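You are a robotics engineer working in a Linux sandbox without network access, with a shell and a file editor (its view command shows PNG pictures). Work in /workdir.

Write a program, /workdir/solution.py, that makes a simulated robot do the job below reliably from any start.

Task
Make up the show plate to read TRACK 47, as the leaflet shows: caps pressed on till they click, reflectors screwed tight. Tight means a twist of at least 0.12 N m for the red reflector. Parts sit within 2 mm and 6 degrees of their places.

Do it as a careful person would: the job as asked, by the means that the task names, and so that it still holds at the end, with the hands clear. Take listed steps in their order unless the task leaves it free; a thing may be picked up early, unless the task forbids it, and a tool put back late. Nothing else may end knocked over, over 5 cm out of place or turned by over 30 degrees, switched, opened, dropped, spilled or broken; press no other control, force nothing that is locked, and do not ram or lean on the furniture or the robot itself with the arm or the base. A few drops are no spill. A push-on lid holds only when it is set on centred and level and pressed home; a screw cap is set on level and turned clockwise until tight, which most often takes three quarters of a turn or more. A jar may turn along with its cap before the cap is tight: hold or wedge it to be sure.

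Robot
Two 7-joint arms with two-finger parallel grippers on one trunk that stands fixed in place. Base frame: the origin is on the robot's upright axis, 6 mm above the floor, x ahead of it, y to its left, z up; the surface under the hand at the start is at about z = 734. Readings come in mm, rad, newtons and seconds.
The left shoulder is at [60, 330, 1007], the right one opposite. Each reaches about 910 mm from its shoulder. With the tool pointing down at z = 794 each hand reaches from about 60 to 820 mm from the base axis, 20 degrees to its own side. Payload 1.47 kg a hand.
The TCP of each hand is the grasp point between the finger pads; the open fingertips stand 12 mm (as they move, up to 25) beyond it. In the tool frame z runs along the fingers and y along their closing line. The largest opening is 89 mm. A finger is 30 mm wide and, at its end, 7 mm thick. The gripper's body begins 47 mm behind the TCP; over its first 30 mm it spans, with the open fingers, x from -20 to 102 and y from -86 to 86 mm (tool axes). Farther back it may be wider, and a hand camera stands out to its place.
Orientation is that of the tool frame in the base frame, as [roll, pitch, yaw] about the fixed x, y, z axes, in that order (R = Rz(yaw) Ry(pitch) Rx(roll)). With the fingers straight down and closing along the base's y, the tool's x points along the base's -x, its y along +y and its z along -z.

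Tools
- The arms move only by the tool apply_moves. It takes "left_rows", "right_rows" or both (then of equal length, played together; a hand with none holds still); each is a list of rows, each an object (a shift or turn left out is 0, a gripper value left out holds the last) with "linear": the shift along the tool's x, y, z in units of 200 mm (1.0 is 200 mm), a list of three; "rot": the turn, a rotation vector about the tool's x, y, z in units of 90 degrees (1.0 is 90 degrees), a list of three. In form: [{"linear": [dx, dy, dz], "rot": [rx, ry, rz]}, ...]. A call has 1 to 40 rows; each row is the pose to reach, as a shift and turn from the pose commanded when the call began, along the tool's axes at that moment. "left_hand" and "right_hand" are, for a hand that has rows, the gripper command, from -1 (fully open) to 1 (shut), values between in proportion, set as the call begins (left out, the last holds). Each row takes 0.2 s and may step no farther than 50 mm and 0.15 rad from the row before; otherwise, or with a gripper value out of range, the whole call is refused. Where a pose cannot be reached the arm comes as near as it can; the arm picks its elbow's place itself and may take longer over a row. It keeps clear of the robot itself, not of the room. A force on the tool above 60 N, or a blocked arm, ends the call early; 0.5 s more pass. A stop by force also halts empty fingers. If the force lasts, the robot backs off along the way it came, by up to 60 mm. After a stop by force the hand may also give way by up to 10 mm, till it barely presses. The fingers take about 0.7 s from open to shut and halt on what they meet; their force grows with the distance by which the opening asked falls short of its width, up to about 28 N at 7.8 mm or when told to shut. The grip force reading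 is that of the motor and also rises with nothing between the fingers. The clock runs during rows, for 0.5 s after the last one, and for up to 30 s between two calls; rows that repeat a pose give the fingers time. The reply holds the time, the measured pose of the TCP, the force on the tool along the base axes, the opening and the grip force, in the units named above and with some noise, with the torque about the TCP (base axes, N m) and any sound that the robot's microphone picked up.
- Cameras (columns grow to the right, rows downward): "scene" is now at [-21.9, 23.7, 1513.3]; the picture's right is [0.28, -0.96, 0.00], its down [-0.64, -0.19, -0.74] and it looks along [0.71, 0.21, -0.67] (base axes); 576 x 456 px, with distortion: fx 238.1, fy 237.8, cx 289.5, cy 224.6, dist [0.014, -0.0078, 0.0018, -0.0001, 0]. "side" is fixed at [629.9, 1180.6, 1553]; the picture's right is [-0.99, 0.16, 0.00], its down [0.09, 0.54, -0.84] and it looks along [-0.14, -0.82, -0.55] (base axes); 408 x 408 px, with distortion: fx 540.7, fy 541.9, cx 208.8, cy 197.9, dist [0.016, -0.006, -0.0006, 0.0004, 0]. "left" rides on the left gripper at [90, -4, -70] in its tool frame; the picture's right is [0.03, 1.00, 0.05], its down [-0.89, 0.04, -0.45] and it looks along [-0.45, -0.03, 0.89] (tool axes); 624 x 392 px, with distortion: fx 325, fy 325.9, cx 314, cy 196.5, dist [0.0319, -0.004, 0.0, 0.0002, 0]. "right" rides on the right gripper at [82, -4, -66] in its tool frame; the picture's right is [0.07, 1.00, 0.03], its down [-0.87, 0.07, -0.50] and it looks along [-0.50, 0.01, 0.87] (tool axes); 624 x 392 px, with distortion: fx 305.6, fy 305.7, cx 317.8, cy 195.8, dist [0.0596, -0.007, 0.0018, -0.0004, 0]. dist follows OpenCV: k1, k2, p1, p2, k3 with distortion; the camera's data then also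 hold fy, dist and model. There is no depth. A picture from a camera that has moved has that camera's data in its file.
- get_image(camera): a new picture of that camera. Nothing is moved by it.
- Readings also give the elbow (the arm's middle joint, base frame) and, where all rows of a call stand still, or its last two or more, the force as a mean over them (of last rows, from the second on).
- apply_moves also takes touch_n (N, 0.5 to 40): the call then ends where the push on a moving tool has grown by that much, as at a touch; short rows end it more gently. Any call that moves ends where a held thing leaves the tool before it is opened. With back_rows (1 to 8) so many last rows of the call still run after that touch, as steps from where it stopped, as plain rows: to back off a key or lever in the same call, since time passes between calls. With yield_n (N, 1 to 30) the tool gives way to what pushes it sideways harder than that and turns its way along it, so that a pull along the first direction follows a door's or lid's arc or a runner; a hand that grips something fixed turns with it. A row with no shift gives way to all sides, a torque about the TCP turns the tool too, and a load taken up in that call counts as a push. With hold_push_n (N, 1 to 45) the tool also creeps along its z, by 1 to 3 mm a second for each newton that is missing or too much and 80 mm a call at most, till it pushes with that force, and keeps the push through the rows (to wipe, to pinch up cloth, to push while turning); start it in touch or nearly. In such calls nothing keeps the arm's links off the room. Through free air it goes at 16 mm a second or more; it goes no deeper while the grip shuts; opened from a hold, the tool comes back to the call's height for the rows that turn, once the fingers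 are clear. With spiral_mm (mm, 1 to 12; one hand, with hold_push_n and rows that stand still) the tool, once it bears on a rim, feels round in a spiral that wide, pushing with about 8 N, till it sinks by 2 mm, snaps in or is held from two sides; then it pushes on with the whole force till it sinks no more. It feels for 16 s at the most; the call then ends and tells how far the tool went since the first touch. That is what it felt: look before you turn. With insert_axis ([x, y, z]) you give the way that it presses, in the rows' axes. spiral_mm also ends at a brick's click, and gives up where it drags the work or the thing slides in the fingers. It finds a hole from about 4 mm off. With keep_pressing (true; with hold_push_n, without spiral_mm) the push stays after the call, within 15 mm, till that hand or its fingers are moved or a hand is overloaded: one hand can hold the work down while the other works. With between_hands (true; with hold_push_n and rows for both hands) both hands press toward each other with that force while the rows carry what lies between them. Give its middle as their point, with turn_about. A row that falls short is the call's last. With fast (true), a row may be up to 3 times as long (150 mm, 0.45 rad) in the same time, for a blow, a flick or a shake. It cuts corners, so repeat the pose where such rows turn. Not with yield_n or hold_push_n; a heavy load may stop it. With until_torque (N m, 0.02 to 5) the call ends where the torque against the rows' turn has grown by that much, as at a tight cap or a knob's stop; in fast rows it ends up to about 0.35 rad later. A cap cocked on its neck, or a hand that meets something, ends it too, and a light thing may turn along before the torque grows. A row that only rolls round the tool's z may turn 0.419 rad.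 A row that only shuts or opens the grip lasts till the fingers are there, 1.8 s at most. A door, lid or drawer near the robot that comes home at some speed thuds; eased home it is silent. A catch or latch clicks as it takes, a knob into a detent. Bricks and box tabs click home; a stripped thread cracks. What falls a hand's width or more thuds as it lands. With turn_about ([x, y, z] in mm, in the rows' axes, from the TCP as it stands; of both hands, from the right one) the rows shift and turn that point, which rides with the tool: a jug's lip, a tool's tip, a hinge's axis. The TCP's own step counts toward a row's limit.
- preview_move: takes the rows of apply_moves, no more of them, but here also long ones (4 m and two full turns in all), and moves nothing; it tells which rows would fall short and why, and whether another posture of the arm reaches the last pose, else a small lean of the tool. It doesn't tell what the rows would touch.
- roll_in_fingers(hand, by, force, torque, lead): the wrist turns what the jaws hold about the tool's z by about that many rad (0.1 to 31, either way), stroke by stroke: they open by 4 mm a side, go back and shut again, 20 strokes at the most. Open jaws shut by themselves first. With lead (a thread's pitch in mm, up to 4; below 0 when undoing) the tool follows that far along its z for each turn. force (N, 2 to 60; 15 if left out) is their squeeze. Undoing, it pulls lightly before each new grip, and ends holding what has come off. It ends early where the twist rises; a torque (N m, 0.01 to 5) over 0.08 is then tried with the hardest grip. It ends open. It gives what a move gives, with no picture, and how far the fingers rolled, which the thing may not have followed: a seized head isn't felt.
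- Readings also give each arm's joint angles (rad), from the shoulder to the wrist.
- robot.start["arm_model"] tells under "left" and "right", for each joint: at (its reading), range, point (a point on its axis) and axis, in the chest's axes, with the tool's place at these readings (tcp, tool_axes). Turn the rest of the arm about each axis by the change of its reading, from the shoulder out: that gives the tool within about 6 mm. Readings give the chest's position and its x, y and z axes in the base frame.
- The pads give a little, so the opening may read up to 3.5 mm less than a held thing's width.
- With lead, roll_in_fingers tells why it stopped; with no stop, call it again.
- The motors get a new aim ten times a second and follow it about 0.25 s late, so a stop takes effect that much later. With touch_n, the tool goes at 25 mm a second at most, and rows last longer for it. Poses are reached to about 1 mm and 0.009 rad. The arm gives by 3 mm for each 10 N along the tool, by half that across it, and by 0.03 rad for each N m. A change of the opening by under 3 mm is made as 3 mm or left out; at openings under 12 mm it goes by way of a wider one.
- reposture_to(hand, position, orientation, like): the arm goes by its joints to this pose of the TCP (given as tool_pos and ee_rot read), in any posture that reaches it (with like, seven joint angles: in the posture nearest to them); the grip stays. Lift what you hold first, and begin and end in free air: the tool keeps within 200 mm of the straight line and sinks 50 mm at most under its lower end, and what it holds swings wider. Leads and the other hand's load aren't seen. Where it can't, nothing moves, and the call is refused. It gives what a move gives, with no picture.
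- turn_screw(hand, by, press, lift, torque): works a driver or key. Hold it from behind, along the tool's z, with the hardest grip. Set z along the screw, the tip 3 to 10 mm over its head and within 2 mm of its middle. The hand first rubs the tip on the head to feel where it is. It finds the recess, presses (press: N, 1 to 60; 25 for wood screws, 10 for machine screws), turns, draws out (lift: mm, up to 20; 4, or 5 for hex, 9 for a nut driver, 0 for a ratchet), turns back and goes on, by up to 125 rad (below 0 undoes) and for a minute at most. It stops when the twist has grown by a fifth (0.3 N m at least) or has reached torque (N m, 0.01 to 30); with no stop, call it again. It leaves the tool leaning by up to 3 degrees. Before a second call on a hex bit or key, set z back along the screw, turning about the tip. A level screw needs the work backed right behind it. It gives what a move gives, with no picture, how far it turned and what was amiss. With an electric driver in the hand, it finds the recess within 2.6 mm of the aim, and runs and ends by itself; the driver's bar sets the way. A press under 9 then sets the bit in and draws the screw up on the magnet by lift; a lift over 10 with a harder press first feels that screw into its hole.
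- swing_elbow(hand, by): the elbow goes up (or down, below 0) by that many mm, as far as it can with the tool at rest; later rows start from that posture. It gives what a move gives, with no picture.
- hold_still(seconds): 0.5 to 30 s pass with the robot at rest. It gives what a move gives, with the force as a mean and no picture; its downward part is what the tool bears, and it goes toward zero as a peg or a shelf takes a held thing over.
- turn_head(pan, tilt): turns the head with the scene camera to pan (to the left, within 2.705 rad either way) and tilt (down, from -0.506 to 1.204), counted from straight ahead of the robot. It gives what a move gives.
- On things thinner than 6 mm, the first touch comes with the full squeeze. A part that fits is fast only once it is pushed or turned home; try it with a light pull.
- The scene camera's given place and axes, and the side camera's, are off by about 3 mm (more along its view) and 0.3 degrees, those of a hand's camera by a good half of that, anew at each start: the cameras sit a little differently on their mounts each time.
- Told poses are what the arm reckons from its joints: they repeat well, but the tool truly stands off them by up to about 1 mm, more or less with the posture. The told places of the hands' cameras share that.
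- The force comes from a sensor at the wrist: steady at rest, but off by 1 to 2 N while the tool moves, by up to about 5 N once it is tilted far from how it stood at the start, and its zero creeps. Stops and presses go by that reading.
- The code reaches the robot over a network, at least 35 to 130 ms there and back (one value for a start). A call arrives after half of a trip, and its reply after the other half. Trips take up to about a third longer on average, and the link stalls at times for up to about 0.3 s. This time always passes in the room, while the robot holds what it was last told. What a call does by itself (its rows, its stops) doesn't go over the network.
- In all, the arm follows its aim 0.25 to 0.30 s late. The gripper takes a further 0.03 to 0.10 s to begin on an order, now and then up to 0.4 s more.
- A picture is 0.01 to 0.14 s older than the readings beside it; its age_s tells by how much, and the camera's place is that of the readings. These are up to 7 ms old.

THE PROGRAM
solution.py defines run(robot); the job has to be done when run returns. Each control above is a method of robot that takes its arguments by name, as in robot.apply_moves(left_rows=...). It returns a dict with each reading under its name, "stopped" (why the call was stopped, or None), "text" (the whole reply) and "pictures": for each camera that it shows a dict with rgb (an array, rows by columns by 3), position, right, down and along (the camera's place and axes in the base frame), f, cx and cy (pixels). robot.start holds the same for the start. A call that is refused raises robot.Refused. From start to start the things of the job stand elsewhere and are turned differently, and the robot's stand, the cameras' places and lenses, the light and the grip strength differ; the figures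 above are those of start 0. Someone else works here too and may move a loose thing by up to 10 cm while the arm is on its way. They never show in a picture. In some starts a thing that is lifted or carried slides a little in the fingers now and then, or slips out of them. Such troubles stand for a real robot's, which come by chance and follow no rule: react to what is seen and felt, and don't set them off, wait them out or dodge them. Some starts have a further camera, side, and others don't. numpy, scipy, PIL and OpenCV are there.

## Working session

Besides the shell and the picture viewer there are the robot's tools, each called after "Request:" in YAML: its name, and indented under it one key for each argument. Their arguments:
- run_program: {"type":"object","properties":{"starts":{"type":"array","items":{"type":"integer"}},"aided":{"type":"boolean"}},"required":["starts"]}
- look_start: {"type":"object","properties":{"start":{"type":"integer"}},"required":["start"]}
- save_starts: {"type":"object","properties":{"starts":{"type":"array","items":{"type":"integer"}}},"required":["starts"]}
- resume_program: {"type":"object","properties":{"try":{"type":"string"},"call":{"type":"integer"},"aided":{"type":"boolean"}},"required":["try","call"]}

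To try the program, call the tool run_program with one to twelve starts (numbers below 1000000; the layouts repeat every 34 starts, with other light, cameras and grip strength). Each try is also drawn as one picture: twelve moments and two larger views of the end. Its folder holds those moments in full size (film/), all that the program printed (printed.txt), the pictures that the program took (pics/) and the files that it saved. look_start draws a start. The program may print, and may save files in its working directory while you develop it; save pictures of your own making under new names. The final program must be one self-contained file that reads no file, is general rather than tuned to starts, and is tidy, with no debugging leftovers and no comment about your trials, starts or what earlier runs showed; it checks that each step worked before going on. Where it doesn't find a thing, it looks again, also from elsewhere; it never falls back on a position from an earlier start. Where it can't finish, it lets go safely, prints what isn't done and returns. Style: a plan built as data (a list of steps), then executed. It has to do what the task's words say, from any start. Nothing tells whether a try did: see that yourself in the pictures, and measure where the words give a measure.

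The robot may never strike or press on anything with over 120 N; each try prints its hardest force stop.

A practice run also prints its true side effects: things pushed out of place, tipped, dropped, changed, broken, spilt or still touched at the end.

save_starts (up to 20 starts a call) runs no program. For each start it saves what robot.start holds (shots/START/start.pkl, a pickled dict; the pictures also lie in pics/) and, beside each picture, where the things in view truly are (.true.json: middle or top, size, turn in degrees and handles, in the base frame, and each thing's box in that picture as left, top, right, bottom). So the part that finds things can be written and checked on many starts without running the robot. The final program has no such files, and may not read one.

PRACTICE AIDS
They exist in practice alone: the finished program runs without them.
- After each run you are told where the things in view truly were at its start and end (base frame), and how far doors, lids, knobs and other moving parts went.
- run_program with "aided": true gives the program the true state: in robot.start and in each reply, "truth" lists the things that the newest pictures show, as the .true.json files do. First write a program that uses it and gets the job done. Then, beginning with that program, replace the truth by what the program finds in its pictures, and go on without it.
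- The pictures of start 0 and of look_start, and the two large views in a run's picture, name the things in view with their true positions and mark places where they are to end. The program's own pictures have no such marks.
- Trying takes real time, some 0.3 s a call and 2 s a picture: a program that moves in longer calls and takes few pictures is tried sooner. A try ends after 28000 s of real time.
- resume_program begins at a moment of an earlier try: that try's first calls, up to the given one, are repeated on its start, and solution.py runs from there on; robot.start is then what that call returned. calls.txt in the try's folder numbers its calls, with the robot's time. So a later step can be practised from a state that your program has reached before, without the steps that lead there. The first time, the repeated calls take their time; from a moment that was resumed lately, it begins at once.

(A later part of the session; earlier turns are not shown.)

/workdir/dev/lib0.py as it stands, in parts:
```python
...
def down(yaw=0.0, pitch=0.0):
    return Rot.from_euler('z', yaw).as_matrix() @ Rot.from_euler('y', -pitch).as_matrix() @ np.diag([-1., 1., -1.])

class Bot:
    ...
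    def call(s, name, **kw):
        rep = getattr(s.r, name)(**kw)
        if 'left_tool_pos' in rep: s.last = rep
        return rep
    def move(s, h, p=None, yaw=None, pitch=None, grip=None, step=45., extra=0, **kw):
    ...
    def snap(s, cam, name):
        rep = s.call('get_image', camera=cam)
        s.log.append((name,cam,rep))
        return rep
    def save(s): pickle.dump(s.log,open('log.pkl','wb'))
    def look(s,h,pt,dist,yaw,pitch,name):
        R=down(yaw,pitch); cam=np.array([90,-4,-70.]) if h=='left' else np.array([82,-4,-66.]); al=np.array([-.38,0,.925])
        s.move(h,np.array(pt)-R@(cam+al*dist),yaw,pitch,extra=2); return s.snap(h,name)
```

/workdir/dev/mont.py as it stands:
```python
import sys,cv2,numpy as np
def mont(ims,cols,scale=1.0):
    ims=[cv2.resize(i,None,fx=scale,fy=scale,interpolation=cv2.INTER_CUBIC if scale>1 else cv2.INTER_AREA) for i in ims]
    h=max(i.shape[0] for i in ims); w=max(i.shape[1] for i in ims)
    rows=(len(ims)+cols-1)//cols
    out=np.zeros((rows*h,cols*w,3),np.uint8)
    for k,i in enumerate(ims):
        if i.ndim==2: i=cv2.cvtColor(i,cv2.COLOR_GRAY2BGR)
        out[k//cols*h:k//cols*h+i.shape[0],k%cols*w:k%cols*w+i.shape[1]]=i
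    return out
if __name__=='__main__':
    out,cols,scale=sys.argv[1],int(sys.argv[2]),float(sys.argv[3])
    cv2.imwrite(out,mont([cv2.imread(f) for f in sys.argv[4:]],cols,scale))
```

```bash
cd /workdir; grep -E '^(left|right) \[' runs/007_start1/printed.txt | cut -c1-175 | sed -n '1,12p;20,34p'; ls runs/007_start1/pics/*.png | sed 's/.*\///' | tr '\n' ' '
```

```text
right [ 350. -400.  950.] -29 0 err [-0.5  0.2 -0.5] [ 0.005 -0.005  0.002] None [0.162, -0.634, -0.36, 2.62, -0.227, 1.131, -2.677] 88.8 [-0.5, 0.3, 0.2]
left [400.   0. 850.] 0 0 err [-0.4 -0.2  0.1] [0.006 0.003 0.001] None [2.8, -0.429, -1.969, 2.161, -0.522, 0.883, -1.993] 88.8 [-0.1, -0.7, 0.0]
left [400.  -0. 850.] 0 0 err [-0.2  0.1 -0.3] [-0.008  0.002  0.001] None [2.786, -0.426, -1.96, 2.171, -0.518, 0.866, -1.997] 88.8 [0.1, 0.1, 0.2]
left [399.  -0. 850.] 0 0 err [-0.1 -0.1  0.1] [ 0.002 -0.007 -0.001] None [2.794, -0.422, -1.965, 2.171, -0.527, 0.869, -1.988] 66.9 [-0.2, 0.0, -0.2]
left [399.  -0. 850.] 0 0 err [ 0.1  0.  -0.1] [ 0.002  0.002 -0.001] None [2.794, -0.429, -1.965, 2.164, -0.524, 0.876, -1.991] 52.8 [-0.1, 0.1, 0.0]
left [399.  -0. 850.] 0 0 err [0.  0.  0.1] [ 0.002  0.002 -0.001] None [2.794, -0.429, -1.965, 2.164, -0.524, 0.876, -1.991] 44.0 [0.0, 0.1, 0.2]
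left [399.  -0. 850.] 0 0 err [ 0.   0.  -0.1] [ 0.002  0.002 -0.001] None [2.794, -0.429, -1.965, 2.164, -0.524, 0.876, -1.991] 30.7 [-0.1, -0.2, -0.1]
left [399.  -0. 850.] 0 0 err [0.  0.1 0. ] [-0.007  0.002  0.001] None [2.784, -0.428, -1.958, 2.171, -0.52, 0.866, -1.997] 22.1 [0.1, 0.1, 0.1]
left [399.  -0. 850.] 0 0 err [-0.1 -0.1  0. ] [ 0.002 -0.007  0.   ] None [2.794, -0.422, -1.963, 2.171, -0.529, 0.869, -1.986] 12.8 [-0.1, 0.1, -0.1]
left [399.  -0. 850.] 0 0 err [0.1 0.  0. ] [0.002 0.002 0.001] None [2.794, -0.431, -1.963, 2.164, -0.525, 0.878, -1.991] 0.0 [-0.2, 0.0, 0.0]
left [399.  -0. 850.] 0 0 err [0. 0. 0.] [0.002 0.002 0.001] None [2.794, -0.431, -1.963, 2.164, -0.525, 0.878, -1.991] 88.8 [-0.1, 0.1, 0.1]
right [ 350. -400.  950.] -29 0 err [0.1 0.1 0. ] [ 0.003  0.004 -0.007] None [0.164, -0.625, -0.356, 2.613, -0.223, 1.138, -2.67] 88.8 [-0.5, 0.1, 0.3]
right [ 350. -400.  950.] -29 0 err [ 0.   0.  -0.1] [-0.002 -0.001 -0.003] None [0.164, -0.628, -0.354, 2.616, -0.229, 1.133, -2.669] 88.8 [-0.4, -0.1, -0.4]
left [468. 123. 781.] 17 -6 err [-0.1  0.3 -0.1] [ 0.    -0.002 -0.003] None [2.634, -0.548, -2.169, 2.194, -0.557, 0.78, -2.007] 88.8 [-0.5, 0.5, 0.1]
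left [468. 123. 841.] 17 -6 err [0.5 0.  0.4] [ 0.002 -0.004 -0.001] None [2.498, -0.419, -2.004, 2.175, -0.403, 0.897, -2.1] 88.8 [-0.5, 0.6, 0.3]
left [450. 284. 781.] 17 -6 err [-0.8 -0.5 -0.9] [-0.009  0.006  0.006] None [2.105, -0.374, -2.037, 2.428, -0.457, 0.698, -2.405] 88.8 [-0.4, 0.5, 0.3]
left [449. 283. 840.] 17 -6 err [-0.2 -0.8 -0.2] [ 0.002 -0.004 -0.003] None [1.712, -0.182, -1.602, 2.416, -0.197, 0.82, -2.587] 88.8 [-0.6, 0.3, 0.3]
left [471. 378. 781.] 17 -6 err [-0.2  1.1  0.1] [ 0.001 -0.002 -0.003] None [1.958, -0.433, -2.094, 2.34, -0.538, 0.754, -2.578] 88.8 [-0.4, 0.7, 0.4]
left [470. 379. 841.] 17 -6 err [0.5 0.4 0.4] [0.003 0.001 0.007] None [1.756, -0.255, -1.862, 2.318, -0.298, 0.871, -2.731] 88.8 [-0.5, 0.6, 0.2]
left [550. 273. 781.] 17 -6 err [-1.3 -1.2 -0.3] [-0.005  0.002 -0.003] None [2.389, -0.651, -2.218, 2.026, -0.611, 0.888, -2.323] 88.8 [-0.4, 0.4, 0.2]
left [548. 272. 841.] 17 -6 err [0.4 0.2 0.3] [ 0.003  0.001 -0.002] None [2.32, -0.529, -2.119, 2.004, -0.489, 0.998, -2.389] 88.8 [-0.3, 1.0, 0.8]
left [617. 337. 829.] 17 -6 err [ 0.1 -0.5 -0.3] [0.004 0.    0.001] None [2.407, -0.724, -2.255, 1.707, -0.578, 1.108, -2.492] 88.8 [-0.6, 0.3, 0.1]
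left [617. 337. 889.] 17 -6 err [-0.2 -0.3  0.3] [-0.005 -0.003  0.002] None [2.372, -0.644, -2.19, 1.655, -0.499, 1.222, -2.534] 88.8 [-0.3, 0.5, 0.1]
left [616. 412. 829.] 17 -6 err [-0.   0.5 -0.5] [0.003 0.006 0.   ] None [2.306, -0.737, -2.276, 1.672, -0.581, 1.131, -2.628] 88.8 [-0.5, 0.2, 0.2]
left [616. 413. 889.] 17 -6 err [-0.2  0.2  0.2] [-0.004 -0.007 -0.003] None [2.262, -0.651, -2.21, 1.632, -0.51, 1.23, -2.67] 88.8 [-0.7, 0.7, -0.1]
left [729. 363. 832.] 17 0 err [-0.7 -0.2 -0.7] [0.003 0.002 0.001] None [2.649, -0.997, -2.363, 1.162, -0.675, 1.236, -2.58] 88.8 [-0.2, -0.1, 0.0]
left [729. 363. 891.] 17 0 err [0.8 0.7 1. ] [0.001 0.001 0.001] None [2.656, -0.949, -2.313, 1.072, -0.66, 1.368, -2.604] 88.8 [-0.3, 0.5, -0.3]
000_left.png 000_right.png 000_scene.png 000_side.png 005_left.png 007_left.png 009_left.png 012_left.png 014_left.png 016_left.png 019_left.png 021_left.png 023_left.png 026_right.png 028_right.png 030_right.png 033_right.png 035_right.png 037_right.png 040_right.png 042_right.png 044_right.png 047_left.png 050_left.png 054_left.png 057_left.png 061_left.png 064_left.png 068_left.png 071_left.png 075_left.png 078_left.png 081_left.png 083_left.png 086_left.png 088_left.png 091_left.png 093_left.png 096_left.png 098_left.png 101_left.png 104_left.png 107_left.png 109_left.png 112_left.png 114_left.png 116_left.png 119_left.png 121_left.png 123_left.png 125_left.png 128_left.png 130_left.png 132_left.png 
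```

```bash
cd /workdir; python3 - <<'E'
import sys; sys.path.insert(0,'dev')
from mont import *
P='runs/007_start1/pics/'
ims=[cv2.imread(P+f'{k:03d}_left.png')[::-1,::-1][110:330,200:420] for k in (47,50,54,57,61,64,68,71,75,78,81,83,86,88,91,93,96,98,101)]
cv2.imwrite('dev/m1.png',mont(ims,5,1.6))
E
```

```text
(no output)
```

View /workdir/dev/m1.png

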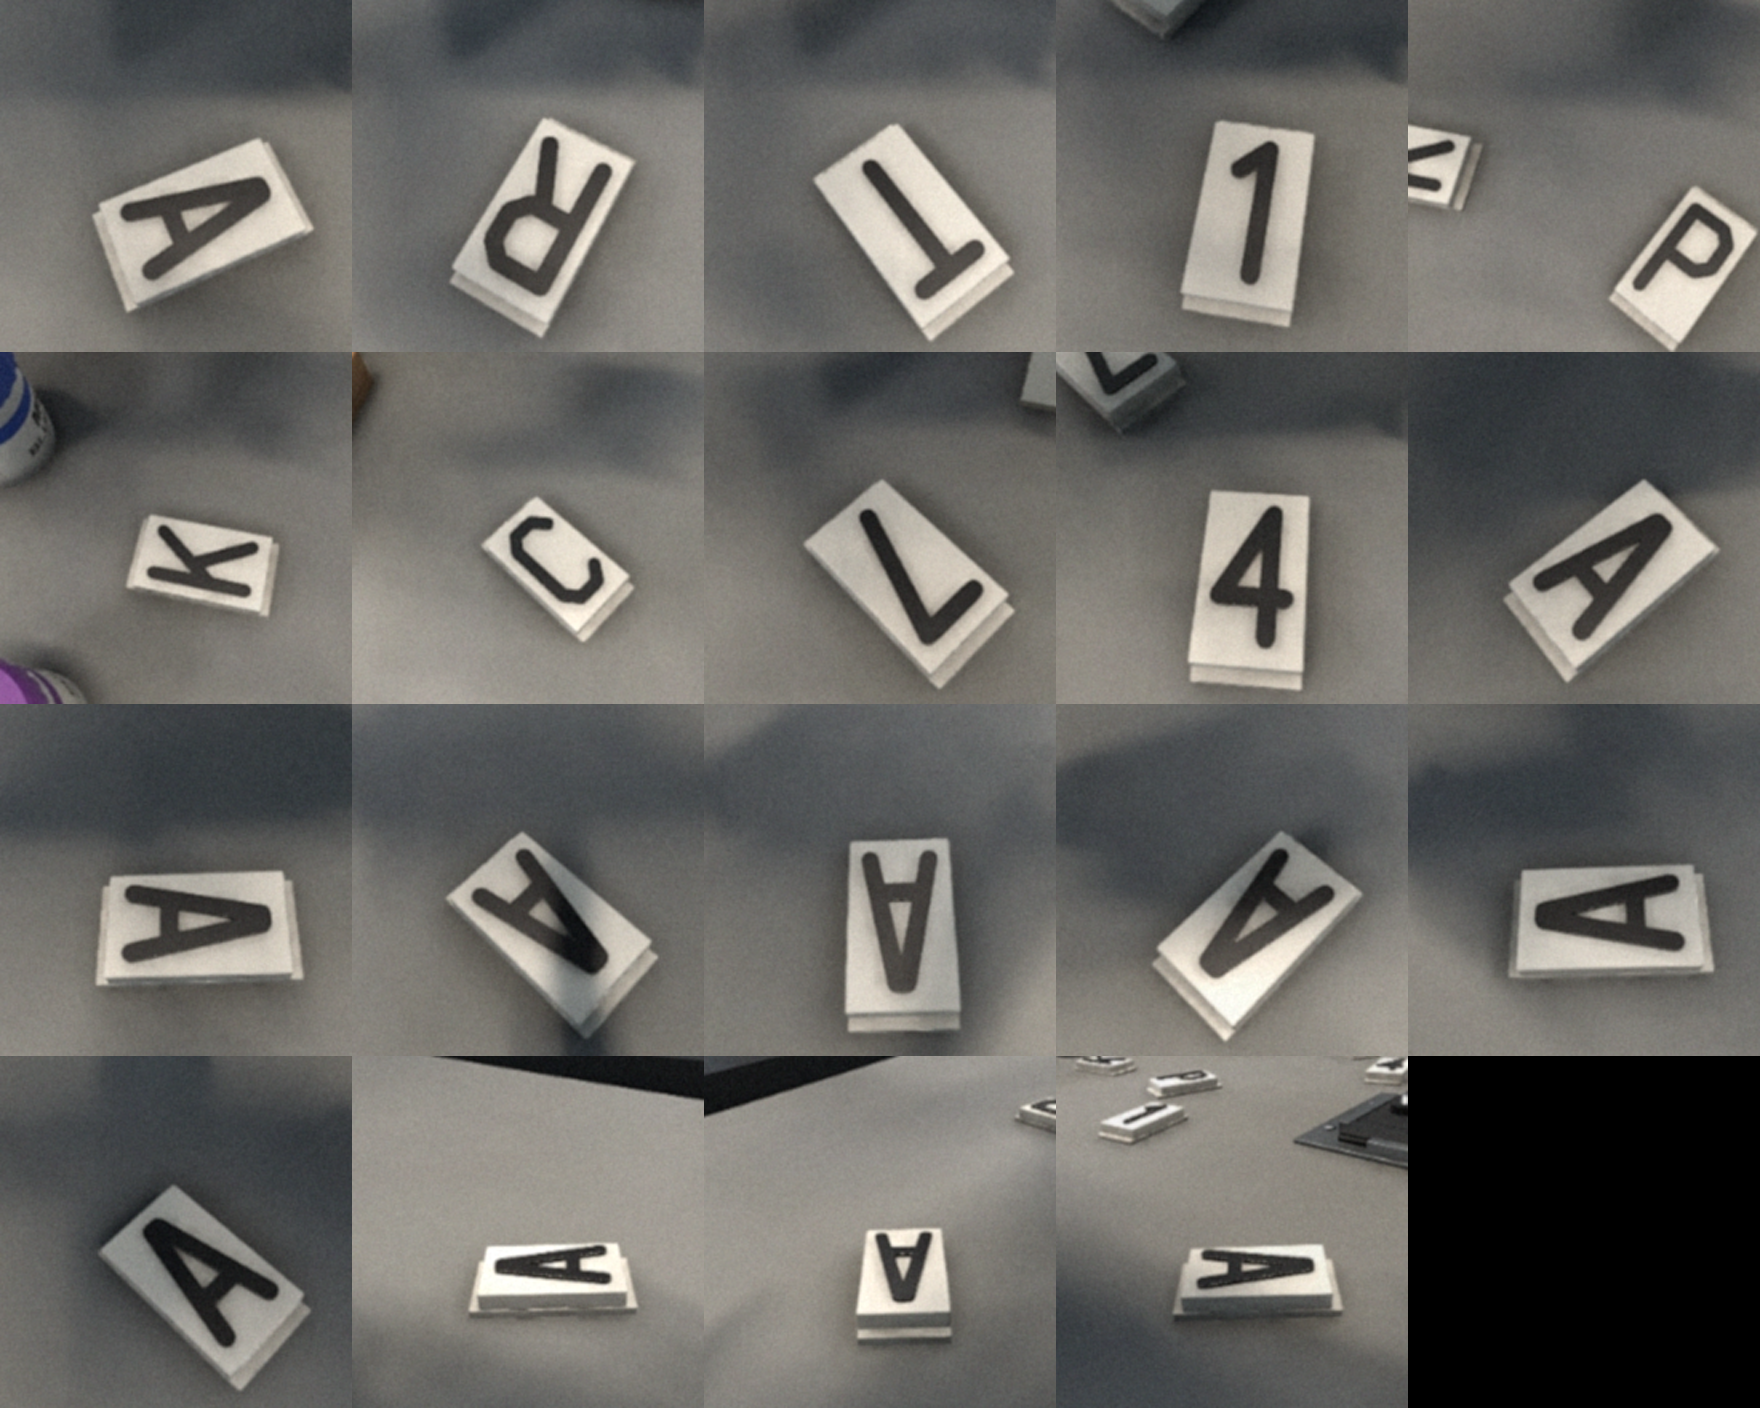

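```bash
cd /workdir; cat > dev/cam.py <<'E'
import numpy as np, cv2, json, sys
from scipy.spatial.transform import Rotation as Rot
from mont import mont
class Cam:
    def __init__(s,path,off=None):
        d=json.load(open(path[:-4]+'.json')); s.d=d
        s.bgr=cv2.imread(path); s.g=s.bgr.astype(np.float32).mean(2)
        R=np.array([d['right'],d['down'],d['along']]).T
        s.R0=Rot.from_matrix(R).as_matrix(); s.p0=np.array(d['position'])
        s.set(np.zeros(6) if off is None else off)
    def set(s,o):
        s.p=s.p0+s.R0@o[:3]; s.R=s.R0@Rot.from_rotvec(o[3:6]).as_matrix()
    def proj(s,P):
        d=s.d; q=(P-s.p)@s.R; x=q[...,0]/q[...,2]; y=q[...,1]/q[...,2]
        k1,k2,p1,p2,k3=d['dist']; r=x*x+y*y; g=1+r*(k1+r*(k2+r*k3))
        return np.stack([d['f']*(x*g+2*p1*x*y+p2*(r+2*x*x))+d['cx'],d['fy']*(y*g+p1*(r+2*y*y)+2*p2*x*y)+d['cy']],-1)
    def ray(s,uv):
        d=s.d; K=np.array([[d['f'],0,d['cx']],[0,d['fy'],d['cy']],[0,0,1]])
        n=cv2.undistortPoints(np.array(uv,float).reshape(-1,1,2),K,np.array(d['dist'],float)).reshape(-1,2)
        v=np.c_[n,np.ones(len(n))]@s.R.T
        return v/np.linalg.norm(v,axis=1)[:,None]
    def ortho(s,c,yaw,w,h,res,im=None):
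        u=(np.arange(int(w*res))+.5)/res-w/2; v=h/2-(np.arange(int(h*res))+.5)/res
        U,V=np.meshgrid(u,v); ca,sa=np.cos(yaw),np.sin(yaw)
        P=np.stack([c[0]+ca*U-sa*V,c[1]+sa*U+ca*V,np.full_like(U,c[2])],-1)
        m=s.proj(P).astype(np.float32)
        return cv2.remap(s.bgr if im is None else im,m[...,0],m[...,1],cv2.INTER_CUBIC)
def grid(im,w,h,res,st=5):
    im=im.copy(); o=im.copy()
    for k in range(-int(w/2//st),int(w/2//st)+1):
        x=int((k*st+w/2)*res); cv2.line(o,(x,0),(x,im.shape[0]),(0,0,255) if k==0 else (0,200,0),1)
    for k in range(-int(h/2//st),int(h/2//st)+1):
        y=int((k*st+h/2)*res); cv2.line(o,(0,y),(im.shape[1],y),(0,0,255) if k==0 else (0,200,0),1)
    return cv2.addWeighted(im,.6,o,.4,0)
E
cd dev; python3 - <<'E'
from cam import *
P='../runs/007_start1/pics/'
T=[(47,424,105,-141),(50,406,266,77),(54,427,360,143),(57,506,255,-84),(61,575,285,-104),(64,586,399,4),(68,708,352,-28),(71,738,250,150),(75,682,185,-79)]
T+=[(k,424,105,-141) for k in (81,86,91)]
ims=[grid(Cam(P+f'{k:03d}_left.png').ortho((x,y,740.5),np.radians(a),40,60,7),40,60,7) for k,x,y,a in T]
cv2.imwrite('m1.png',mont(ims,6))
E
```

```text
(no output)
```

View /workdir/dev/m1.png

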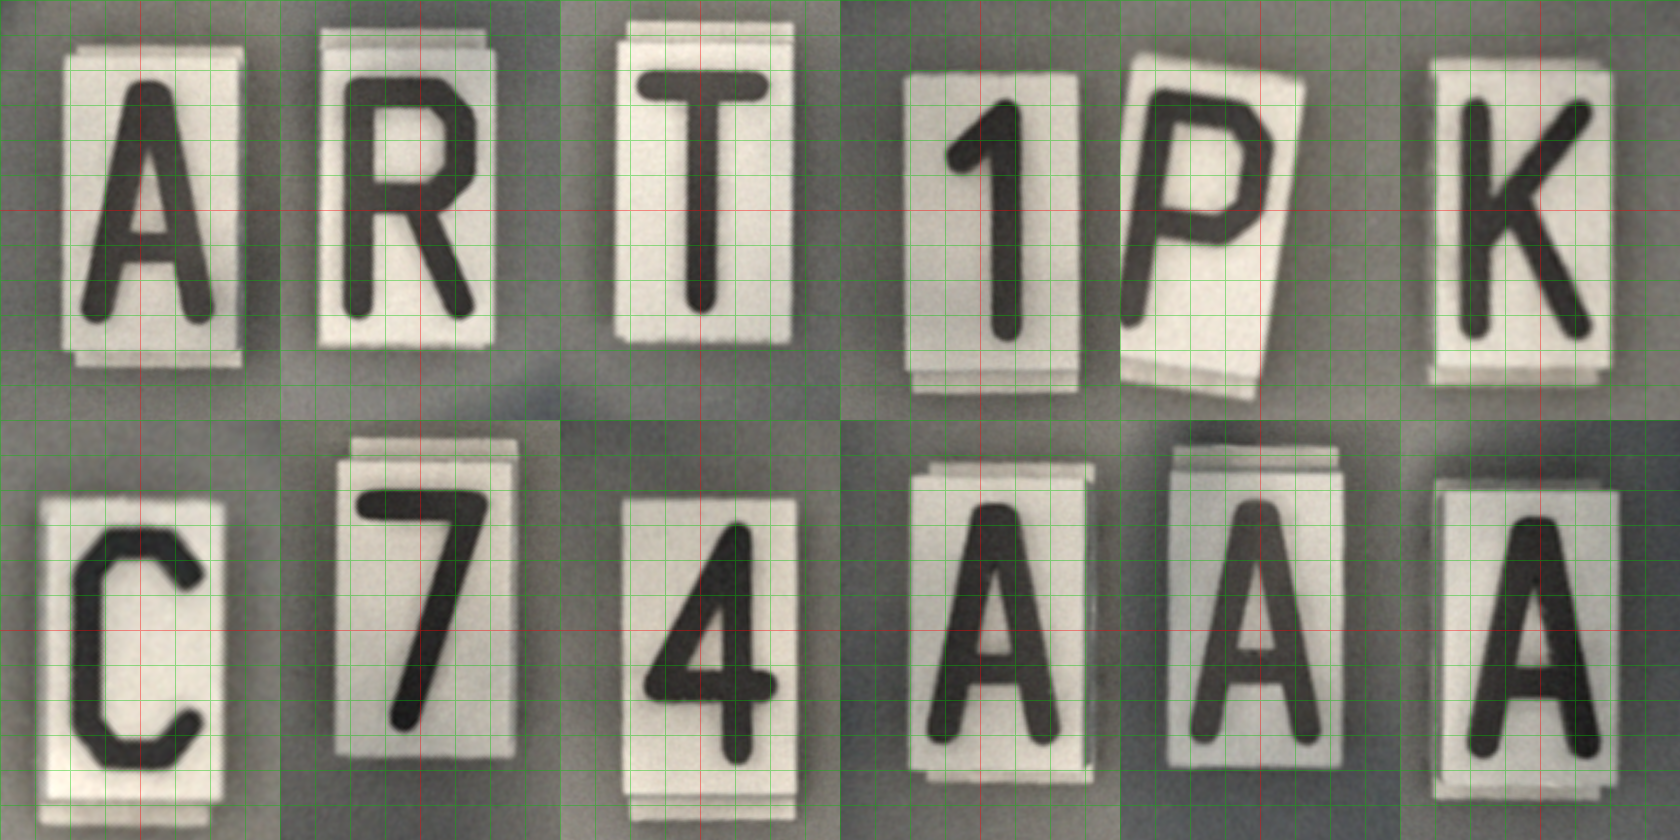

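```bash
cd /workdir; cat >> dev/lib0.py <<'E'
    def fk(s,h,q):
        m=s.r.start['arm_model'][h]; R=np.eye(3); t=np.zeros(3); ax=[]; pt=[]
        for a,p,d in zip(m['axis'],m['point'],np.array(q)-m['at']):
            a=R@np.array(a); a/=np.linalg.norm(a); p=R@np.array(p)+t; ax.append(a); pt.append(p)
            Q=Rot.from_rotvec(a*d).as_matrix(); R=Q@R; t=Q@(t-p)+p
        tcp=R@np.array(m['tcp'])+t
        J=np.vstack([np.cross(ax,tcp-np.array(pt)).T/300,np.array(ax).T])
        return tcp+s.r.start['chest position'],R@np.array(m['tool_axes']).T,J
    def ik(s,h,p,yaw,pitch):
        sg=1 if h=='right' else -1
        phi=math.atan2(p[1]+330*sg,p[0]-60); R=down(yaw,pitch)
        q=np.array([sg*phi,0.3,0,1.7,0,1.2,(sg*(phi-yaw))%(2*np.pi)-np.pi])
        for _ in range(40):
            pc,Rc,J=s.fk(h,q); e=np.r_[(p-pc)/300,Rot.from_matrix(R@Rc.T).as_rotvec()]; J[:,2]=0
            dq=J.T@np.linalg.solve(J@J.T+1e-3*np.eye(6),e); q+=dq/max(1,np.abs(dq).max()/.4)
        return q,np.linalg.norm(e)
    def repo(s,h,p,yaw,pitch):
        q,e=s.ik(h,np.array(p,float),yaw,pitch)
        r=s.call('reposture_to',hand=h,position=list(map(float,p)),orientation=Rot.from_matrix(down(yaw,pitch)).as_euler('xyz').tolist(),like=q.tolist())
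        s.yp[h]=(yaw,pitch)
        print(h,'[repo',np.round(q,2),round(e,4),r[h+'_joint angles'],r[h+'_tool_pos'],r['time_s'])
        return r
E
cat dev/lib0.py - > solution.py <<'E'
def run(robot):
  b=Bot(robot)
  try:
    b.repo('right',[350,-450,950],-0.8,0)
    b.repo('left',[350,450,950],0.8,0)
    for h,sg in (('left',1),('right',-1)):
        b.repo(h,[400,-30,850],0,0)
        for g in (-1,-0.6,-0.25,0.05,0.3,0.45,0.6,0.7,1):
            b.move(h,[400,-30,765],grip=g,extra=4); r=b.snap(h,f'fing{g}')
            r=b.move(h,[400,-30,735],step=1.0,touch_n=2)
            if g==-1: print(r['text'])
            r=b.call('hold_still',seconds=.5); print('TOUCH',h,r[h+'_grip_width'],r[h+'_tool_pos'],r[h+'_force'],r[h+'_ee_rot'])
        for k in range(3):
            r=b.call('apply_moves',**{h+'_rows':[dict(linear=[0,0,1/200])]*3}); print('PRESS',r[h+'_tool_pos'],r[h+'_force'])
        b.move(h,[400,-30,850],grip=-1)
        for yaw in (0,60,120,180,240,300):
            b.look(h,(424,105,740),135,sg*yaw*D,0,'Aspin')
        b.move(h,[500,10,880])
        b.repo(h,[585,10,870],0,0)
        for yaw in (0,45,90,135,180,225,270):
            b.move(h,[585,10,870],sg*yaw*D,0,extra=2); b.snap(h,'Pspin')
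        for yaw in (270,180,90,0):
          for y in ((120,70,10,-50,-100) if yaw%180 else (-100,-50,10,70,120)):
            b.move(h,[585,y,795],sg*yaw*D,0,extra=2); b.snap(h,'Pnear')
        for y in (110,70):
            b.look(h,(585,10+sg*y,745),175,0,0.6,'Plow')
        b.move(h,[500,sg*50,900],0,0)
        b.repo(h,[350,sg*450,950],sg*0.8,0)
  except Exception as e: print('EXC',e)
  b.save()
E
```

```text
(no output)
```

Request:
run_program:
  starts: [1]
  aided: true

```text
start 1: the program ran to its end; ended at 324 s after 232 calls; force stops 0; side effects: none; picture: runs/008_start1/film.png
truly, at the start (base frame, mm): letter t tile middle [427.0, 360.0, 736.0], turned 143.0 degrees; letter r tile middle [406.0, 266.0, 736.0], turned 77.0 degrees; letter a tile middle [424.0, 105.0, 736.0], turned -141.0 degrees; letter c tile middle [708.0, 352.0, 736.0], turned -28.0 degrees; letter k tile middle [586.0, 399.0, 736.0], turned 4.0 degrees; figure four tile middle [682.0, 185.0, 736.0], turned -79.0 degrees; figure seven tile middle [738.0, 250.0, 736.0], turned 150.0 degrees; clamp rail middle [665.0, 30.0, 736.0], turned -83.0 degrees; clamp rail middle [763.0, 5.0, 736.0], turned 92.0 degrees; black push cap middle [553.0, -280.0, 737.0], turned -169.0 degrees; black push cap middle [815.0, -238.0, 737.0], turned -152.0 degrees; black push cap middle [698.0, -105.0, 737.0], turned 129.0 degrees; black push cap middle [462.0, -211.0, 737.0], turned 52.0 degrees; red reflector middle [683.0, -345.0, 739.0], turned 37.0 degrees; red reflector middle [580.0, -225.0, 739.0], turned 152.0 degrees; show plate back middle [585.0, 10.0, 746.0], turned -90.0 degrees
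truly, at the end (base frame, mm): letter t tile middle [427.0, 360.0, 736.0], turned 143.0 degrees; letter r tile middle [406.0, 266.0, 736.0], turned 77.0 degrees; letter a tile middle [424.0, 105.0, 736.0], turned -141.0 degrees; letter c tile middle [708.0, 352.0, 736.0], turned -28.0 degrees; letter k tile middle [586.0, 399.0, 736.0], turned 4.0 degrees; figure four tile middle [682.0, 185.0, 736.0], turned -79.0 degrees; figure seven tile middle [738.0, 250.0, 736.0], turned 150.0 degrees; clamp rail middle [665.0, 30.0, 736.0], turned -83.0 degrees; clamp rail middle [763.0, 5.0, 736.0], turned 92.0 degrees; black push cap middle [553.0, -280.0, 737.0], turned -169.0 degrees; black push cap middle [815.0, -238.0, 737.0], turned -152.0 degrees; black push cap middle [698.0, -105.0, 737.0], turned 129.0 degrees; red reflector middle [683.0, -345.0, 739.0], turned 37.0 degrees; red reflector middle [580.0, -225.0, 739.0], turned 152.0 degrees; purple bolt pot middle [521.0, 436.0, 758.0], turned -139.0 degrees; gold bolt pot middle [503.0, 553.0, 758.0], turned 18.0 degrees
ne [0.965, 0.792, -0.515, 1.506, 0.442, 0.962, 0.319] 88.8 [-1.2, -0.4, -0.8]
right [585.  70. 795.] -180 0 err [0.6 0.1 0.1] [ 0.002 -0.001  0.   ] None [0.965, 0.908, -0.48, 1.283, 0.433, 1.051, 0.431] 88.8 [-0.6, -0.3, -0.8]
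right [585. 120. 795.] -180 0 err [-0.3 -0.4  0. ] [ 0.002  0.    -0.   ] None [0.948, 1.037, -0.45, 1.03, 0.422, 1.154, 0.529] 88.8 [-0.6, -0.2, -1.0]
right [585. 120. 795.] -90 0 err [0.3 0.7 0.3] [-0.    -0.004 -0.003] None [0.817, 1.002, -0.195, 1.033, 0.182, 1.119, -0.937] 88.8 [-0.4, -0.5, -1.3]
right [585.  70. 795.] -90 0 err [-0.4 -0.4  0.2] [ 0.     0.005 -0.002] None [0.782, 0.857, -0.197, 1.292, 0.178, 1.014, -1.012] 88.8 [-0.8, -0.4, -0.9]
right [585.  10. 795.] -90 0 err [ 0.6 -0.2 -0.1] [-0.    -0.004 -0.002] None [0.759, 0.735, -0.237, 1.517, 0.199, 0.911, -1.112] 88.8 [-0.7, -0.3, -0.6]
right [585. -50. 795.] -90 0 err [ 0.3  0.4 -0.2] [-0.002  0.004  0.007] None [0.693, 0.641, -0.243, 1.676, 0.192, 0.852, -1.206] 88.8 [-1.3, -0.6, -0.8]
right [ 585. -100.  795.] -90 0 err [-0.4  0.2  0.1] [-0.002 -0.005 -0.002] None [0.639, 0.571, -0.253, 1.798, 0.185, 0.792, -1.274] 88.8 [-1.1, -0.2, -0.6]
right [ 585. -100.  795.] 0 0 err [ 0.2 -0.4  0.6] [-0.002 -0.002  0.   ] None [0.363, 0.555, 0.056, 1.798, -0.044, 0.789, -2.702] 88.8 [-0.9, -0.3, -0.9]
right [585. -50. 795.] 0 0 err [-0.3 -0.6 -0.4] [0.004 0.005 0.001] None [0.454, 0.623, 0.04, 1.684, -0.024, 0.838, -2.637] 88.8 [-1.0, -0.7, -0.6]
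right [585.  10. 795.] 0 0 err [0.4 1.  0.1] [0.002 0.004 0.001] None [0.527, 0.724, 0.061, 1.511, -0.045, 0.909, -2.539] 88.8 [-0.8, -0.4, -0.6]
right [585.  70. 795.] 0 0 err [ 0.1 -0.6  0.1] [ 0.    -0.005 -0.002] None [0.602, 0.843, 0.073, 1.307, -0.068, 0.991, -2.452] 88.8 [-0.9, -0.4, -0.6]
right [585. 120. 795.] 0 0 err [-0.1  0.5 -0.7] [-0.    -0.002 -0.002] None [0.665, 0.993, 0.084, 1.038, -0.08, 1.112, -2.395] 88.8 [-1.2, -0.3, -0.7]
right [544. -96. 833.] 0 34 err [ 0.2 -0.3  0.7] [-0.001  0.007 -0.002] None [1.14, 0.323, -0.738, 2.327, -0.946, 0.063, -1.723] 88.8 [-0.3, -1.1, -1.3]
right [544. -56. 833.] 0 34 err [ 0.4  0.  -0.2] [-0.001 -0.007  0.003] None [1.164, 0.372, -0.679, 2.257, -0.904, 0.113, -1.686] 88.8 [-0.3, -0.6, -1.1]
right [500. -50. 900.] 0 0 err [-0.8  0.3  0.2] [0.001 0.    0.006] None [0.693, 0.239, -0.134, 1.943, 0.038, 0.963, -2.606] 88.8 [-1.2, -0.3, -0.9]
right [repo [-0.39 -0.53  0.    2.58 -0.    1.09 -2.73] 0.0 [-0.398, -0.531, 0.017, 2.58, -0.003, 1.091, -2.719] [350.0, -447.9, 950.8] 323.6
```

```bash
cd /workdir; R=$(ls -d runs/*_start1 | tail -1); echo $R; grep -E 'TOUCH|PRESS|repo|EXC' $R/printed.txt | cut -c1-175; grep -E '^left \[ ?585' $R/printed.txt | cut -c1-150 | sed -n '1~3p'; grep -m1 -B1 -A3 -i 'time_s' $R/printed.txt | cut -c1-400
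```

```text
runs/008_start1
right [repo [-0.39 -0.53  0.    2.58 -0.    1.09 -2.73] 0.0 [-0.403, -0.525, 0.024, 2.574, -0.005, 1.094, -2.719] [350.9, -447.9, 951.0] 1.9
left [repo [-0.39 -0.53  0.    2.58 -0.    1.09 -2.73] 0.0 [-0.401, -0.525, 0.005, 2.58, 0.005, 1.086, -2.738] [350.0, 450.4, 949.1] 5.0
left [repo [ 0.81  0.24  0.    2.11 -0.    0.8  -2.33] 0.0 [0.766, 0.237, 0.049, 2.103, -0.014, 0.805, -2.318] [399.9, -30.1, 849.7] 7.2
TOUCH left 88.8 [400.5, -30.0, 742.1] [0.0, 0.2, 0.0] [3.14, 0.003, 3.142]
TOUCH left 70.7 [400.1, -30.4, 748.3] [-0.3, 0.2, 0.2] [3.14, 0.004, 3.142]
TOUCH left 56.0 [400.2, -30.0, 751.4] [0.1, 0.0, 0.4] [3.14, 0.004, -3.142]
TOUCH left 42.4 [400.0, -30.5, 753.6] [-0.1, 0.2, 0.2] [3.142, -0.002, 3.141]
TOUCH left 31.2 [400.2, -30.2, 754.5] [-0.3, 0.1, -0.2] [-3.141, -0.003, -3.141]
TOUCH left 24.3 [399.8, -30.0, 754.7] [-0.2, 0.1, -0.3] [3.142, 0.005, 3.141]
TOUCH left 17.3 [400.4, -29.8, 755.0] [-0.2, 0.2, 0.7] [3.14, 0.005, -3.142]
TOUCH left 12.8 [400.2, -30.2, 755.0] [-0.3, 0.0, 0.1] [-3.14, 0.001, -3.141]
TOUCH left 0.0 [399.8, -30.0, 754.2] [-0.3, 0.1, 0.0] [-3.14, 0.001, -3.141]
PRESS [399.9, -30.0, 754.1] [-0.9, 0.6, 2.6]
PRESS [399.9, -30.0, 754.1] [-1.7, 1.7, 4.7]
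PRESS [399.9, -30.0, 754.1] [-2.6, 2.3, 6.9]
left [repo [ 0.55  0.58  0.    1.52 -0.    1.04 -2.59] 0.0 [0.545, 0.578, 0.003, 1.525, -0.003, 1.038, -2.592] [585.1, 10.1, 870.1] 98.8
left [repo [-0.39 -0.53  0.    2.58 -0.    1.09 -2.73] 0.0 [-0.4, -0.524, 0.007, 2.578, 0.005, 1.086, -2.738] [350.8, 450.3, 950.1] 164.7
right [repo [ 0.72  0.11  0.    2.27 -0.    0.76 -2.42] 0.0 [0.7, 0.117, 0.023, 2.264, -0.005, 0.764, -2.412] [400.2, -30.0, 850.0] 167.6
TOUCH right 88.8 [399.8, -29.7, 742.9] [-0.4, -0.4, 0.0] [3.138, -0.005, 3.138]
TOUCH right 70.7 [399.7, -29.8, 748.8] [-0.4, -0.6, 0.2] [3.138, -0.003, -3.137]
TOUCH right 56.0 [400.3, -29.5, 752.5] [-0.7, -0.2, -0.3] [3.136, 0.004, -3.14]
TOUCH right 41.9 [400.1, -29.9, 754.2] [-0.6, 0.2, -0.2] [3.142, 0.0, 3.138]
TOUCH right 31.2 [399.5, -30.3, 755.2] [-0.3, -0.4, -0.7] [3.141, 0.0, -3.136]
TOUCH right 24.0 [400.4, -29.3, 755.5] [-0.6, 0.2, -0.5] [3.142, -0.002, 3.138]
TOUCH right 17.9 [400.1, -30.3, 755.6] [-0.6, -0.3, -0.7] [3.142, 0.005, 3.138]
TOUCH right 13.1 [400.4, -29.9, 755.5] [-1.0, -0.5, -0.6] [-3.138, 0.007, -3.14]
TOUCH right 0.0 [400.3, -30.3, 754.7] [-0.8, -0.4, -0.3] [-3.138, -0.002, 3.141]
PRESS [399.9, -30.2, 754.7] [0.0, -0.8, 2.1]
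PRESS [399.9, -30.2, 754.7] [-1.0, -1.8, 4.6]
PRESS [399.9, -30.2, 754.6] [-2.0, -2.6, 7.0]
right [repo [ 0.57  0.62  0.    1.46 -0.    1.06 -2.57] 0.0 [0.564, 0.618, 0.014, 1.459, -0.01, 1.065, -2.564] [585.3, 9.6, 870.4] 258.2
right [repo [-0.39 -0.53  0.    2.58 -0.    1.09 -2.73] 0.0 [-0.398, -0.531, 0.017, 2.58, -0.003, 1.091, -2.719] [350.0, -447.9, 950.8] 323.6
left [585.  10. 870.] 0 0 err [0. 0. 0.] [-0.001 -0.002 -0.001] None [0.545, 0.578, 0.003, 1.525, -0.003, 1.038, -2.592] 88.3 [-0.2, 0.2, -0.1]
left [585.  10. 870.] 135 0 err [0.2 0.6 0.4] [-0.    -0.003  0.005] None [0.873, 0.618, -0.424, 1.52, 0.276, 1.061, -0.398] 88.3 [-0.1, 0.2, 0.0]
left [585.  10. 870.] 270 0 err [0.1 0.6 0. ] [ 0.002 -0.003  0.   ] None [1.154, 0.756, -0.838, 1.497, 0.59, 1.154, 1.78] 88.3 [-0.2, 0.1, -0.1]
left [585.  10. 795.] 270 0 err [ 0.4 -0.4  0. ] [ 0.005 -0.002  0.   ] None [1.119, 0.855, -0.759, 1.543, 0.653, 1.014, 1.749] 88.3 [-0.4, -0.3, -0.1
left [ 585. -100.  795.] 180 0 err [ 0.  -0.4  0.3] [-0.002  0.     0.   ] None [0.955, 0.981, -0.456, 1.138, 0.422, 1.112, 0.49] 88.3 [-0.2, 0.0, -0.
left [585.  70. 795.] 180 0 err [-0.2  0.2  0.4] [-0.002  0.     0.   ] None [0.902, 0.667, -0.527, 1.717, 0.421, 0.871, 0.194] 88.3 [0.2, -0.2, 0.1]
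left [585.  70. 795.] 90 0 err [-0.6  0.1  0.2] [ 0.002 -0.002 -0.002] None [0.667, 0.606, -0.239, 1.733, 0.182, 0.822, -1.227] 88.3 [0.0, -0.3, -0.2]
left [ 585. -100.  795.] 90 0 err [ 0.7 -0.4  0.5] [-0.     0.002  0.004] None [0.805, 0.941, -0.197, 1.143, 0.18, 1.077, -0.967] 88.3 [-0.3, -0.6, -0
left [585.  10. 795.] 0 0 err [-0.2  0.3 -0.1] [0.004 0.005 0.   ] None [0.492, 0.689, 0.068, 1.571, -0.056, 0.89, -2.562] 88.3 [-0.1, -0.1, 0.2]
left [400. -30. 735.] 0 0 err [0.4 0.1 7.1] [ 0.002 -0.003  0.   ] stopped in row 26 (left hand): the force on the tool changed by as much as was asked; the commanded pose now lies on the row's line, as far along as the tool got [0.757, 0.468, 0.056, 2.143, -0.056, 0.531, -2.286] 88.8 [0.0, 0.1, 0.0]
time_s: 15.1
left_tool_pos: [400.4, -29.9, 742.1]
left_ee_rot: [3.14, 0.003, 3.142]
left_force: [0.0, 0.1, 0.0]
```

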